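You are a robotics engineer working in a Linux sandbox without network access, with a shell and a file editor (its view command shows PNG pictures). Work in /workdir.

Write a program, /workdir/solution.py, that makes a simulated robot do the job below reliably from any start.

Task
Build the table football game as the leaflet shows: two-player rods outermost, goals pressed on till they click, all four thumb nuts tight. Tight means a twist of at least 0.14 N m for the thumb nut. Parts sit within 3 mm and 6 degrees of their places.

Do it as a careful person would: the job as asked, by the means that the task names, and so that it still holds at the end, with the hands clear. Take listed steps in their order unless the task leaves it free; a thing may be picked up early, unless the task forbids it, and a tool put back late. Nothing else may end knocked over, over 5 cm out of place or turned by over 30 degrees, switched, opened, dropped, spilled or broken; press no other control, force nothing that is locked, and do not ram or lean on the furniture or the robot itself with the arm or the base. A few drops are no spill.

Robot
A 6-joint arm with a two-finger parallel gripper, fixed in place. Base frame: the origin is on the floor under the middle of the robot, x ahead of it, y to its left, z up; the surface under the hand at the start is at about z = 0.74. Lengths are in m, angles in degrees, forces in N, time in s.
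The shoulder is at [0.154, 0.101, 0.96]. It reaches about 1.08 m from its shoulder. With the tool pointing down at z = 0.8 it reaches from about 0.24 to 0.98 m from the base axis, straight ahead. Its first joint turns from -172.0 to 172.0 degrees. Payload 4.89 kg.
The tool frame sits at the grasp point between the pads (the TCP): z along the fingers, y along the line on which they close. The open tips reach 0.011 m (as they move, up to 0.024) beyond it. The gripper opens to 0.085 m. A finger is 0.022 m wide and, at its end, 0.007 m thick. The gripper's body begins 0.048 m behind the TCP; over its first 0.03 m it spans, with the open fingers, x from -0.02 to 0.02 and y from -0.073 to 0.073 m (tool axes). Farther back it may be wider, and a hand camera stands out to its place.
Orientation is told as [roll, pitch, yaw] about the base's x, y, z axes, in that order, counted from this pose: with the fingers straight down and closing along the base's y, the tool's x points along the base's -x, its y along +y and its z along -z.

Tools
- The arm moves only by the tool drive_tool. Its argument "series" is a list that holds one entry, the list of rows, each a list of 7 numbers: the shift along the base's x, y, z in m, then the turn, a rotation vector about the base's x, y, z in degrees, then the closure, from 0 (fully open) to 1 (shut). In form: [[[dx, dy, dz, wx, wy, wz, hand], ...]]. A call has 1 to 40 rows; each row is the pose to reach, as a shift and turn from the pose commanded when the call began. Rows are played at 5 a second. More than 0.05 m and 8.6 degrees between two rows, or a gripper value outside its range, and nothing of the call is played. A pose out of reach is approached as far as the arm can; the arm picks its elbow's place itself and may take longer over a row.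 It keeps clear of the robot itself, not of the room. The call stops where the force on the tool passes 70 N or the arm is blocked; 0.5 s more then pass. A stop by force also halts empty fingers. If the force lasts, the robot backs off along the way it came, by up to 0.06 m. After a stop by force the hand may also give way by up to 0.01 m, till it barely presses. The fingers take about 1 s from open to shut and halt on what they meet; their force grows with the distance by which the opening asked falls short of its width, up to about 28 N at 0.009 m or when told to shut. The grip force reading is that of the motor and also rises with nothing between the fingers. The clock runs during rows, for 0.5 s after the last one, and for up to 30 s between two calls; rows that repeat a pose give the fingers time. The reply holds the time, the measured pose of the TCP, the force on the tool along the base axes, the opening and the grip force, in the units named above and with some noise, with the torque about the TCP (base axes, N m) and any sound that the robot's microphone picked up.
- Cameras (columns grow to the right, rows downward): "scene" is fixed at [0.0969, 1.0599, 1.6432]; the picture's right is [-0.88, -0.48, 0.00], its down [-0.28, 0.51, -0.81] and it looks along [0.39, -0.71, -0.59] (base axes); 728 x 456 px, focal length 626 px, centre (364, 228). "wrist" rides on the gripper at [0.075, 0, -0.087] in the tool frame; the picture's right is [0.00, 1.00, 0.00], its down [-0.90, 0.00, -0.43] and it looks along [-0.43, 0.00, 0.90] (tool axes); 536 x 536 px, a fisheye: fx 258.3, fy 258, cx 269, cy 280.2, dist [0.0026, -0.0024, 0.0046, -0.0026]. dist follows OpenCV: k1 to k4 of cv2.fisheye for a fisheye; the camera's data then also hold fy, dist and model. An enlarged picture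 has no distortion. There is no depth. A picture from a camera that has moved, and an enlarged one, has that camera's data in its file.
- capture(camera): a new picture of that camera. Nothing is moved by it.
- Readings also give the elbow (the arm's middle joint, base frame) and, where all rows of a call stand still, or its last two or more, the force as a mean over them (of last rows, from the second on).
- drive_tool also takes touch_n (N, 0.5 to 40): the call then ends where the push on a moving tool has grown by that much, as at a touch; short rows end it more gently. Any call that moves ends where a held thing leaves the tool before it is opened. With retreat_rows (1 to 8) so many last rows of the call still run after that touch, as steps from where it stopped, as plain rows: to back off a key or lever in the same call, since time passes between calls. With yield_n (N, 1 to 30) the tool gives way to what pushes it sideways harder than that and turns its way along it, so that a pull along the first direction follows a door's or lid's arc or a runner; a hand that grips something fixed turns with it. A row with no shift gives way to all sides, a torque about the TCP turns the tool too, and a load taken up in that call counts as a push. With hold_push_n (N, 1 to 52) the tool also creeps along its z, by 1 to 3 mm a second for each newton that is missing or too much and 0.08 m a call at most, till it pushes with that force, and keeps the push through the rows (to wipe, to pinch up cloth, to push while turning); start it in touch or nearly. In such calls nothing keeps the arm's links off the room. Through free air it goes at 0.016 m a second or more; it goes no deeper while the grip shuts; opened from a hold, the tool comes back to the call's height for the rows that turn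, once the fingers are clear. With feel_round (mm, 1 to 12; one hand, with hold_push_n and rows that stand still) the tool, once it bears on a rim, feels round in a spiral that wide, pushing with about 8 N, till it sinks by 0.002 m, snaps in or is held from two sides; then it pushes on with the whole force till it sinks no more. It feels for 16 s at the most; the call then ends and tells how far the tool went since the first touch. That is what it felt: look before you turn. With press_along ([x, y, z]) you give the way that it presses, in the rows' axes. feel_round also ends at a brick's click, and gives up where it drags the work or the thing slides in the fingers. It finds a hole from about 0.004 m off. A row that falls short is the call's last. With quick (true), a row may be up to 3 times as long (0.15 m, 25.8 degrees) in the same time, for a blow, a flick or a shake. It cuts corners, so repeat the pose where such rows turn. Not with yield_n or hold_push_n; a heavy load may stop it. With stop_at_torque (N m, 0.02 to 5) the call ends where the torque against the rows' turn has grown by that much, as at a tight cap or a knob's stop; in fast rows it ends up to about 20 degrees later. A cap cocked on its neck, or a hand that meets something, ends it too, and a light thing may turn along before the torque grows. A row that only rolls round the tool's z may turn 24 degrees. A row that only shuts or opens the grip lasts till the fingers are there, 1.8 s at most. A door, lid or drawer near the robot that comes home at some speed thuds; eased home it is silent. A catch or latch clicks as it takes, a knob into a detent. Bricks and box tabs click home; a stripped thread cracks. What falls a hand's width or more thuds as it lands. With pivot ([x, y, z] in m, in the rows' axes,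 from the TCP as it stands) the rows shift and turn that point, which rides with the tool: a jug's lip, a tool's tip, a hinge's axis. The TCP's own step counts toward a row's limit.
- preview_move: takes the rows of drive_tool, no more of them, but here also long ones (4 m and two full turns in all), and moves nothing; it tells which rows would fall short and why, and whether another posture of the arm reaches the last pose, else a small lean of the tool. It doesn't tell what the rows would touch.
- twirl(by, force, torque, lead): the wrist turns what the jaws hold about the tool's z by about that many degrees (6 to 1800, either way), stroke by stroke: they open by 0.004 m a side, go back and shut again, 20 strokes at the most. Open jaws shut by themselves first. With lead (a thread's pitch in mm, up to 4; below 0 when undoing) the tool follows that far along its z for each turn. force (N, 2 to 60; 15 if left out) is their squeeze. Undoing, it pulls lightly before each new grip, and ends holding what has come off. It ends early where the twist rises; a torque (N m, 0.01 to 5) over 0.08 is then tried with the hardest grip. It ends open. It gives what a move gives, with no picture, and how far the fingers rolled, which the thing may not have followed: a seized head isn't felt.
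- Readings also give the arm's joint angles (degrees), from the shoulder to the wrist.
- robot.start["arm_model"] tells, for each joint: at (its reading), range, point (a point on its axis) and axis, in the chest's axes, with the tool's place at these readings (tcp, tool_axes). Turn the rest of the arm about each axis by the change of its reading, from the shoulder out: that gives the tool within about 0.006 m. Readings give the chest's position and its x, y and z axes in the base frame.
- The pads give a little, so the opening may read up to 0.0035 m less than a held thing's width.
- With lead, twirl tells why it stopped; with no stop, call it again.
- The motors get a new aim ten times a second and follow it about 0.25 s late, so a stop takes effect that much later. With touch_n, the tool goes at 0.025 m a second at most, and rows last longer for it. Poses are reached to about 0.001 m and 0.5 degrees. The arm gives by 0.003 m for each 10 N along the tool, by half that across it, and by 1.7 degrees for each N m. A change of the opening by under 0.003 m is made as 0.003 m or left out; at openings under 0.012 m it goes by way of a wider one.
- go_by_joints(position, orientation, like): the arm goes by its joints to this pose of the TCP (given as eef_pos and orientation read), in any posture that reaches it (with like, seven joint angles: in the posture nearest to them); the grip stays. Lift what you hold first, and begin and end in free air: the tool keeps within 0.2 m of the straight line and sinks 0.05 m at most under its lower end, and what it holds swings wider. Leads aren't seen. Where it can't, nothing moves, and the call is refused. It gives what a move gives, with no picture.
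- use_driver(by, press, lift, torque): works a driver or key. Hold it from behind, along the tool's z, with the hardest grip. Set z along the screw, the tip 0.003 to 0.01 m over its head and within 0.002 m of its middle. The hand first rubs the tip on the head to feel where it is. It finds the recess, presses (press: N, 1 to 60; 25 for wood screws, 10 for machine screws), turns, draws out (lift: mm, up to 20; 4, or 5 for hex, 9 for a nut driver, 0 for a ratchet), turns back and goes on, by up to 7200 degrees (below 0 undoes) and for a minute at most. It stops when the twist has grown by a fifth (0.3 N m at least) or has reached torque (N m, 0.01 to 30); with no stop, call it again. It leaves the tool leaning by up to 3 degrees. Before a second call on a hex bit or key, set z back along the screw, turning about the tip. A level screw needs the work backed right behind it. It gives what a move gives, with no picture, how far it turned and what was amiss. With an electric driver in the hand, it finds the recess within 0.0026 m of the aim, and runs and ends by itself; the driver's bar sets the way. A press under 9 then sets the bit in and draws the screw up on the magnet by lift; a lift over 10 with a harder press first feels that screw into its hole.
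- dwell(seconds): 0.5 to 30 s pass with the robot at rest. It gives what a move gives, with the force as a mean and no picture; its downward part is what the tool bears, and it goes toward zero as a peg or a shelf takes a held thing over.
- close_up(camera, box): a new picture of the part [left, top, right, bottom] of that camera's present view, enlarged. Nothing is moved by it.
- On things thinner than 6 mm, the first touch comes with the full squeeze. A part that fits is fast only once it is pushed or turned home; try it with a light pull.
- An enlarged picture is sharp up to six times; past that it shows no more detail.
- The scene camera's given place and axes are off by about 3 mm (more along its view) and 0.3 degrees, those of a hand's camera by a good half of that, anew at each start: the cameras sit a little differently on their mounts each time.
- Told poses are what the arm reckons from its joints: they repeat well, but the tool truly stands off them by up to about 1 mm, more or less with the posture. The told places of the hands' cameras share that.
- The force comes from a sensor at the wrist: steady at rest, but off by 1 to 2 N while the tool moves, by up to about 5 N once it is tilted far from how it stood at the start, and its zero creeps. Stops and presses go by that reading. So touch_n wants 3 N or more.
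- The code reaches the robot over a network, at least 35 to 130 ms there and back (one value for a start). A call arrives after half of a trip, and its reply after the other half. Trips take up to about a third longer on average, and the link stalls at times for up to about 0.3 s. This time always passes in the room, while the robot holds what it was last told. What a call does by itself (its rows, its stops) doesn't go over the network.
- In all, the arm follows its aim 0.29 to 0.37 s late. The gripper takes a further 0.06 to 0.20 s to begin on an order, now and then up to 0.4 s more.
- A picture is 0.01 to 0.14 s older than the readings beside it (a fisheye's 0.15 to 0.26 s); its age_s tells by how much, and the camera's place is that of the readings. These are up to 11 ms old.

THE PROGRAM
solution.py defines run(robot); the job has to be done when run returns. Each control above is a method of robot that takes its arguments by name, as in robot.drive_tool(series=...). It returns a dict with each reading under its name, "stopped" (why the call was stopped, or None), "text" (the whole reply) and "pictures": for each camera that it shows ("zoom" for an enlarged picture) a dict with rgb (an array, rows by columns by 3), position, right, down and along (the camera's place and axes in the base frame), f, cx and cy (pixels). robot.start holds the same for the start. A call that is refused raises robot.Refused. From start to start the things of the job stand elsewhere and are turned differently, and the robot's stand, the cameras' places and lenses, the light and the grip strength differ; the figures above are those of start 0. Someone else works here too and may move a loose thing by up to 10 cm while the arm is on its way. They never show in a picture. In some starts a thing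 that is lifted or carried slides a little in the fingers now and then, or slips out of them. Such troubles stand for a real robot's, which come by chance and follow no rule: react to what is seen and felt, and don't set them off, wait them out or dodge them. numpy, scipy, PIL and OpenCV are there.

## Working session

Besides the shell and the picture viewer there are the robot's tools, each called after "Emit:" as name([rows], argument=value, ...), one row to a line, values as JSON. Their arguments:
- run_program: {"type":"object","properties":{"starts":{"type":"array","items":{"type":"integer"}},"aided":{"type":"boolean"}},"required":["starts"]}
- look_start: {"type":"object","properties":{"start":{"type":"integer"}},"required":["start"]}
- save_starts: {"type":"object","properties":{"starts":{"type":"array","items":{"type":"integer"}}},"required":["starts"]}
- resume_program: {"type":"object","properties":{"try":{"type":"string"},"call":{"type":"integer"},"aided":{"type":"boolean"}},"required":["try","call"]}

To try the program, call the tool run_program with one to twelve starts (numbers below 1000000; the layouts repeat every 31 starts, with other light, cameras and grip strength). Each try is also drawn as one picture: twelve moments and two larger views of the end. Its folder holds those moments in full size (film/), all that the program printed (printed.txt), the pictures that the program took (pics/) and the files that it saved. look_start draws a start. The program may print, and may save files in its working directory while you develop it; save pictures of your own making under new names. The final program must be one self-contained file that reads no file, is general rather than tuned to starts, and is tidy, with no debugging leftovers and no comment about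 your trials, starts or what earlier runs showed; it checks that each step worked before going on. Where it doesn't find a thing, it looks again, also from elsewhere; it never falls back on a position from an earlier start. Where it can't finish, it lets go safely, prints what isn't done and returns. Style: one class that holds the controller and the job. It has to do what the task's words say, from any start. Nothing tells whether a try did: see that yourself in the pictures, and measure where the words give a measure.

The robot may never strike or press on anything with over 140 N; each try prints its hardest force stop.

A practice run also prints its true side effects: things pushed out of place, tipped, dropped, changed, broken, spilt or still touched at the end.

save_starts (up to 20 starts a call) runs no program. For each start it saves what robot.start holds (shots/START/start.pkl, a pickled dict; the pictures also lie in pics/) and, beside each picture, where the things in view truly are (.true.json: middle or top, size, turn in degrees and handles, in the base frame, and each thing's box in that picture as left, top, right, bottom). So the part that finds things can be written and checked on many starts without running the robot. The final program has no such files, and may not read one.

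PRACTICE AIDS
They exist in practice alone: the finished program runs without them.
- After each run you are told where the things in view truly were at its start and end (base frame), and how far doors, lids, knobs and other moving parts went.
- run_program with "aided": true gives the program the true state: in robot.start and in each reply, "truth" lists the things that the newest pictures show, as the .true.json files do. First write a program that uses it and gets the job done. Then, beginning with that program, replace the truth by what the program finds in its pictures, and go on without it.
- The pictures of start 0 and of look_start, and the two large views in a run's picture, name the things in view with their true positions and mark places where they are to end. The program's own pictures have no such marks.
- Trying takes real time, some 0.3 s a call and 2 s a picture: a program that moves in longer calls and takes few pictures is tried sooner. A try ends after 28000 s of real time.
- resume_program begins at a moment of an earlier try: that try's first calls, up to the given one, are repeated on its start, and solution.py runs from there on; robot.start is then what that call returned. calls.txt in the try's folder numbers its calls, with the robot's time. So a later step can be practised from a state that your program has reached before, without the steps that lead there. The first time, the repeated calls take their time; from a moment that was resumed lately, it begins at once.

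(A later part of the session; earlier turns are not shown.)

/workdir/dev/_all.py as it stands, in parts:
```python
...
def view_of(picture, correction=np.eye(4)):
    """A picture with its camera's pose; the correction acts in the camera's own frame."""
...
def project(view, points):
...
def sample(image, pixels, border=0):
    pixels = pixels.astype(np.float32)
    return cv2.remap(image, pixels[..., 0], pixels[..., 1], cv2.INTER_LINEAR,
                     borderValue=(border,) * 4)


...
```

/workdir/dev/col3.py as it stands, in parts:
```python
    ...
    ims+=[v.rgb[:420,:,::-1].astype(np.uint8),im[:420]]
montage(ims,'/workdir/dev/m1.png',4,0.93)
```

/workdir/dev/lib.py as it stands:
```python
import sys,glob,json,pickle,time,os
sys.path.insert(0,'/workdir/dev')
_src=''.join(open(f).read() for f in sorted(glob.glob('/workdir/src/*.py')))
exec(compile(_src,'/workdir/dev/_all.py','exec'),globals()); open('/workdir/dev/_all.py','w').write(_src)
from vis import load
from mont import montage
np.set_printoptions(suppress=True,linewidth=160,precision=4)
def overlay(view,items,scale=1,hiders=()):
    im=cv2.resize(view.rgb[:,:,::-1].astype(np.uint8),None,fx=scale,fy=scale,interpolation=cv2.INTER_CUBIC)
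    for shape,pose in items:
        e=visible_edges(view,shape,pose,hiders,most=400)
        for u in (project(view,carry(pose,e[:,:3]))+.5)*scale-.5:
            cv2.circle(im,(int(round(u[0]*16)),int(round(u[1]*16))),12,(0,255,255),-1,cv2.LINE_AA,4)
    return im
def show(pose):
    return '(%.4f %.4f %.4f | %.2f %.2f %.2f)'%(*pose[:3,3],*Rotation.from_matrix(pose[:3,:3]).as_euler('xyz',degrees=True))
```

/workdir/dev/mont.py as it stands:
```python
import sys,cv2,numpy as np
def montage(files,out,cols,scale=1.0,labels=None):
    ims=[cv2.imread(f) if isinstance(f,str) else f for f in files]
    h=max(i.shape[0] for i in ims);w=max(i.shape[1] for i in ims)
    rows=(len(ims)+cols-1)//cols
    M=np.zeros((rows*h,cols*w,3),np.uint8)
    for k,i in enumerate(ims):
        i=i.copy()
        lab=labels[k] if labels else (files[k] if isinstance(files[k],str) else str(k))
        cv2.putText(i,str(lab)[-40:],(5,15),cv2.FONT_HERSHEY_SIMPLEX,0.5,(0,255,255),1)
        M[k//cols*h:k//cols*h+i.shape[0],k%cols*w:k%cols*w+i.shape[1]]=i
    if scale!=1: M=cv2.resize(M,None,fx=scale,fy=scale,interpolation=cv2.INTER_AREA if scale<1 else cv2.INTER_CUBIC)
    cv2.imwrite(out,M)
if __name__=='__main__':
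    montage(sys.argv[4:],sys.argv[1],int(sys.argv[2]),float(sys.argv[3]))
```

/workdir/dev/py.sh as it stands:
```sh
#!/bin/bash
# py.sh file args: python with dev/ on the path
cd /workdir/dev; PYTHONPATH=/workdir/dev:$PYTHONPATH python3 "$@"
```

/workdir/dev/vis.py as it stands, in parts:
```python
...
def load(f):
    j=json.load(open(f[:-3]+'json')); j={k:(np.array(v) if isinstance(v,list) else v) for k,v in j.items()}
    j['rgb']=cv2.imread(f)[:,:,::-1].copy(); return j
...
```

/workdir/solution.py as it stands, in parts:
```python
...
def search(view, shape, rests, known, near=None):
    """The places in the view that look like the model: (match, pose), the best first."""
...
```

```bash
cd /workdir && ls runs/031_start20 runs/031_start20/film; ls runs/031_start20/pics | tail -4; sed -n 1,6p runs/031_start20/calls.txt | cut -c1-300; grep -n twirl runs/031_start20/calls.txt | head -5 | cut -c1-300; cmp solution.py dev/final_031.py && echo same
```

```text
runs/031_start20:
calls.txt
film
film.png
pics
printed.txt
solution.py

runs/031_start20/film:
00_0s.png
01_69s.png
02_118s.png
03_166s.png
04_229s.png
05_364s.png
06_508s.png
07_775s.png
08_958s.png
09_1155s.png
10_1492s.png
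11_1715s.png
603_wrist.json
603_wrist.png
610_wrist.json
610_wrist.png
1 5.6 s drive_tool
2 5.6 s capture
3 8.8 s drive_tool
4 8.8 s capture
5 12.0 s drive_tool
6 12.1 s capture
390:390 895.0 s twirl
392:392 958.0 s twirl
394:394 982.9 s twirl
422:422 1092.1 s twirl
424:424 1155.5 s twirl
same
```

```bash
cd /workdir && cat > dev/endm.py <<'EOF'
import glob,cv2,numpy as np,json,sys
from lib import *
C={20:(.813,-.010),21:(.663,-.110),22:(.662,-.061),23:(.663,-.160),24:(.663,.140),25:(.663,-.110),26:(.713,-.010),27:(.713,-.010),28:(.663,-.110),29:(.663,-.160),30:(.663,-.010)}
tiles=[]
for s,c in C.items():
    f=sorted(glob.glob(f'/workdir/runs/031_start{s}/pics/*_wrist.png'),key=lambda n:int(n.split('/')[-1].split('_')[0]))[-1]
    d=json.load(open(f[:-3]+'json')); d['rgb']=cv2.imread(f)
    v=view_of(d)
    u,w=np.meshgrid(np.linspace(.21,-.21,520),np.linspace(.15,-.15,372))
    P=np.dstack([c[0]+w,c[1]+u,np.full_like(u,0.826)])
    im=sample(v.rgb,project(v,P)).astype(np.uint8).copy()
    cv2.putText(im,str(s),(6,24),0,.8,(0,255,255),2); tiles.append(im)
tiles.append(0*tiles[0])
cv2.imwrite('/workdir/dev/m1.png',np.vstack([np.hstack(tiles[i:i+3]) for i in (0,3)]))
cv2.imwrite('/workdir/dev/m2.png',np.vstack([np.hstack(tiles[i:i+3]) for i in (6,9)]))
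ends=[]
for s in C:
    im=cv2.imread(sorted(glob.glob(f'/workdir/runs/031_start{s}/film/*.png'))[-1]); im=cv2.resize(im,(520,326),interpolation=cv2.INTER_AREA)
    cv2.putText(im,str(s),(6,50),0,.8,(0,255,255),2); ends.append(im)
ends.append(0*ends[0])
cv2.imwrite('/workdir/dev/m3.png',np.vstack([np.hstack(ends[i:i+3]) for i in (0,3,6,9)]))
EOF
dev/py.sh endm.py; for s in $(seq 20 30); do echo -n "$s twirls: "; grep -c twirl runs/031_start$s/calls.txt; done
```

```text
20 twirls: 12
21 twirls: 12
22 twirls: 12
23 twirls: 12
24 twirls: 12
25 twirls: 12
26 twirls: 12
27 twirls: 12
28 twirls: 12
29 twirls: 12
30 twirls: 12
```

View /workdir/dev/m1.png

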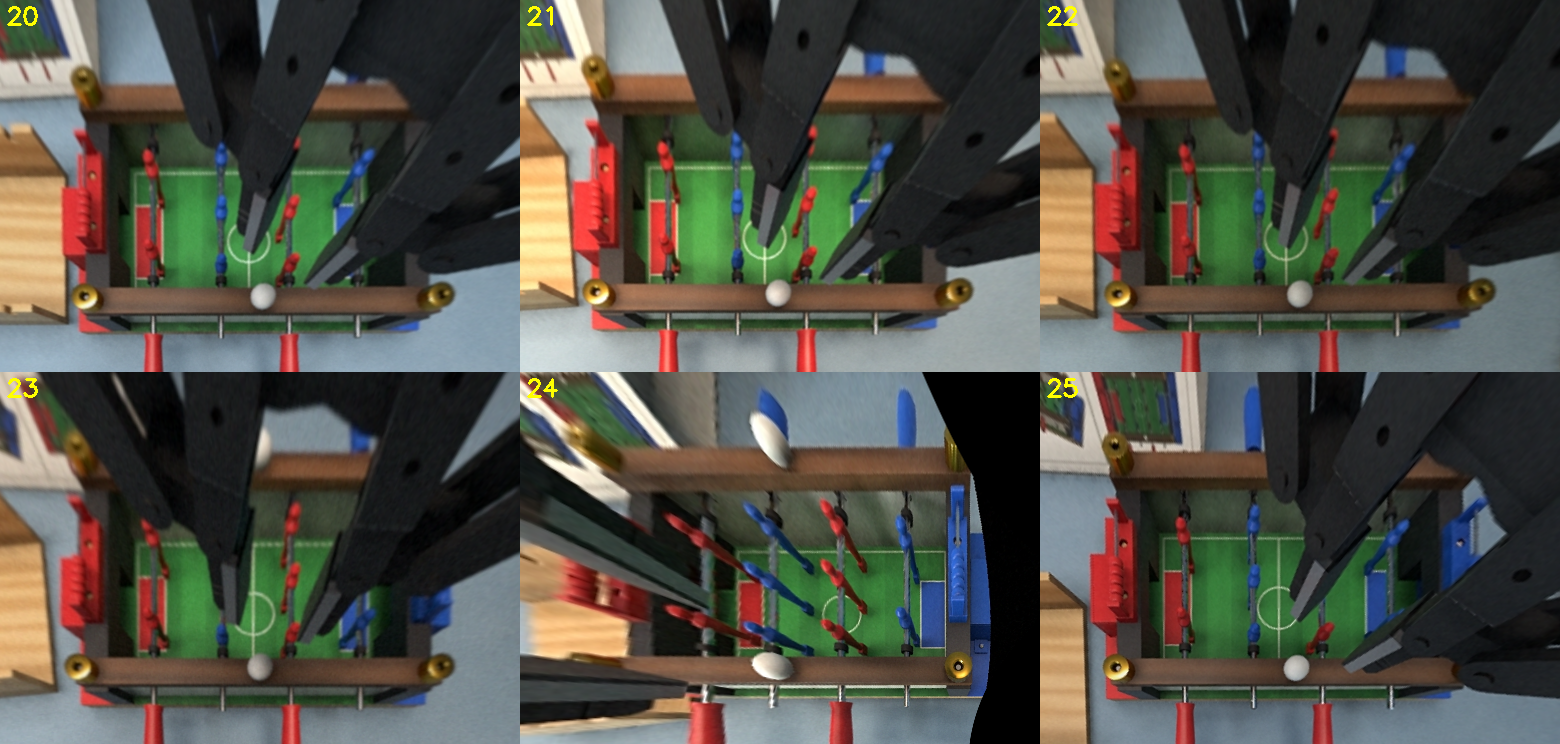

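View /workdir/dev/m2.png

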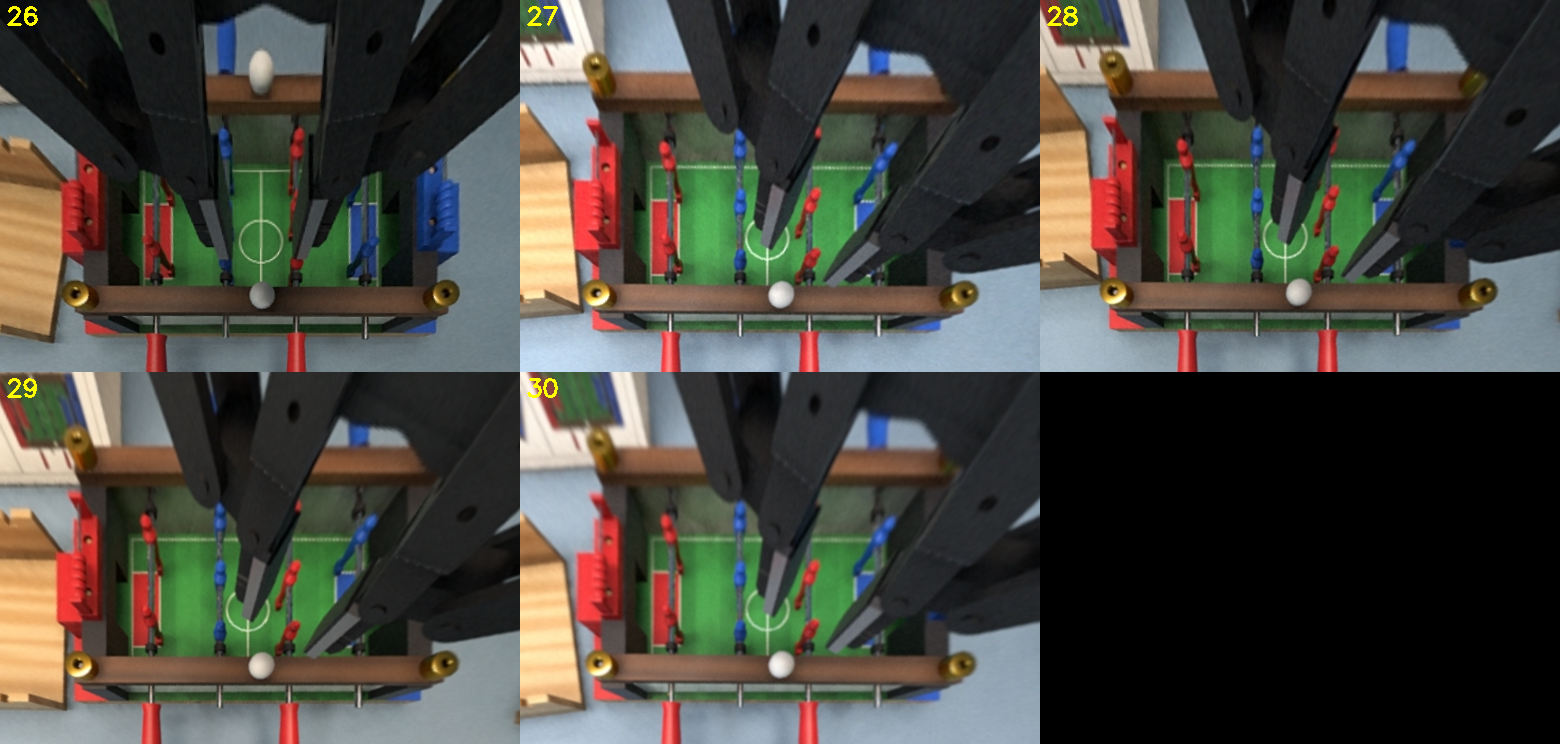

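View /workdir/dev/m3.png

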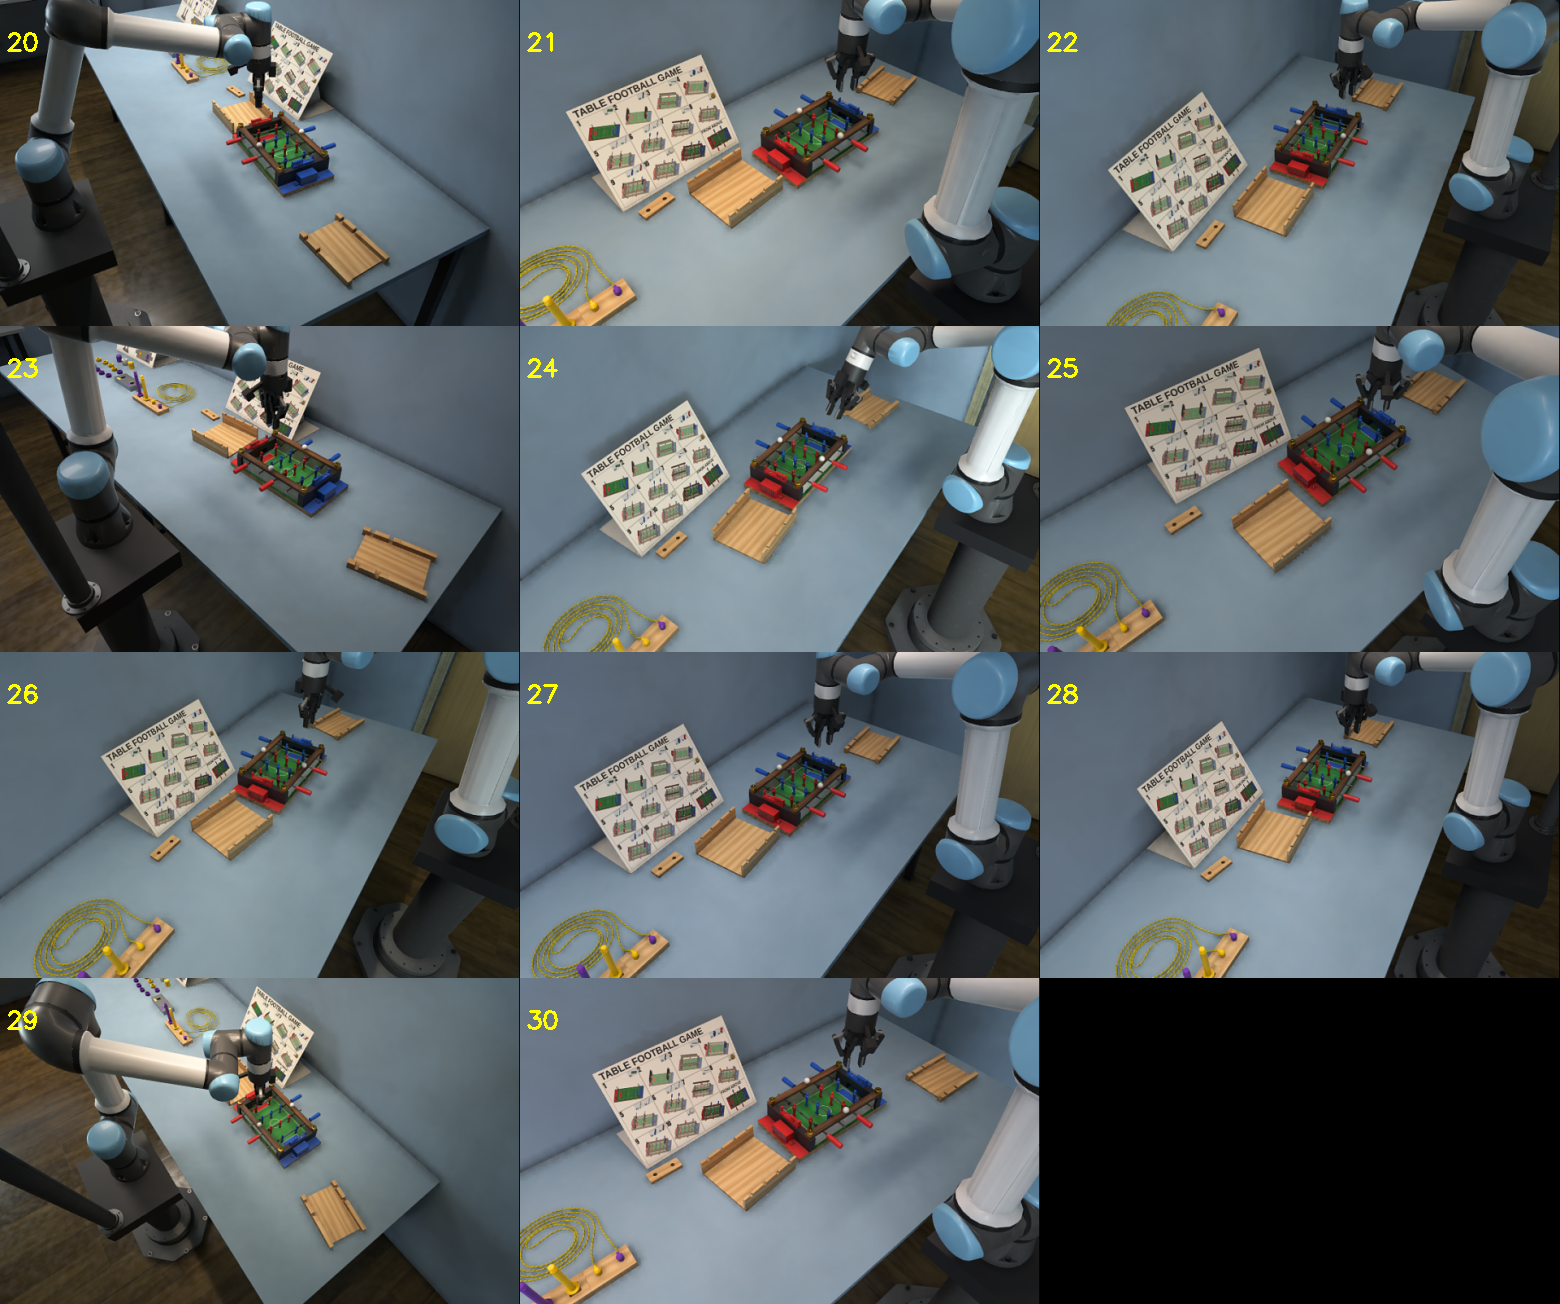

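```bash
cd /workdir && python - <<'EOF'
import re,glob
a=open('runs/030_start79/solution.py').read(); b=open('solution.py').read()
print('same code apart from the logging tail:',a.startswith(b))
tw=[]
for f in glob.glob('runs/030_*/log.txt'):
    L=open(f).read().split('\n')
    for i,l in enumerate(L):
        if l.startswith('> is_tight'):
            T=lambda s:float(re.search(r'T \[([^\]]*)\]',s).group(1).split(',')[2])
            z=T(next(x for x in L[i::-1] if ' T [' in x))
            j=next(k for k in range(i,len(L)) if L[k].strip().startswith('tight'))
            if 'True' in L[j]: tw.append(max(T(x) for x in L[i:j] if ' T [' in x)-z)
print(len(tw),'nuts, twist borne',round(min(tw),2),'to',round(max(tw),2))
EOF
cat runs/031_*/printed.txt | sed 's/^[^:]*: it/it/' | sort | uniq -c
```

```text
same code apart from the logging tail: True
48 nuts, twist borne 0.19 to 0.36
     11 Not done: []
      3 it has left the fingers
      3 it has slid in the fingers
      4 it is no longer between the fingers
```

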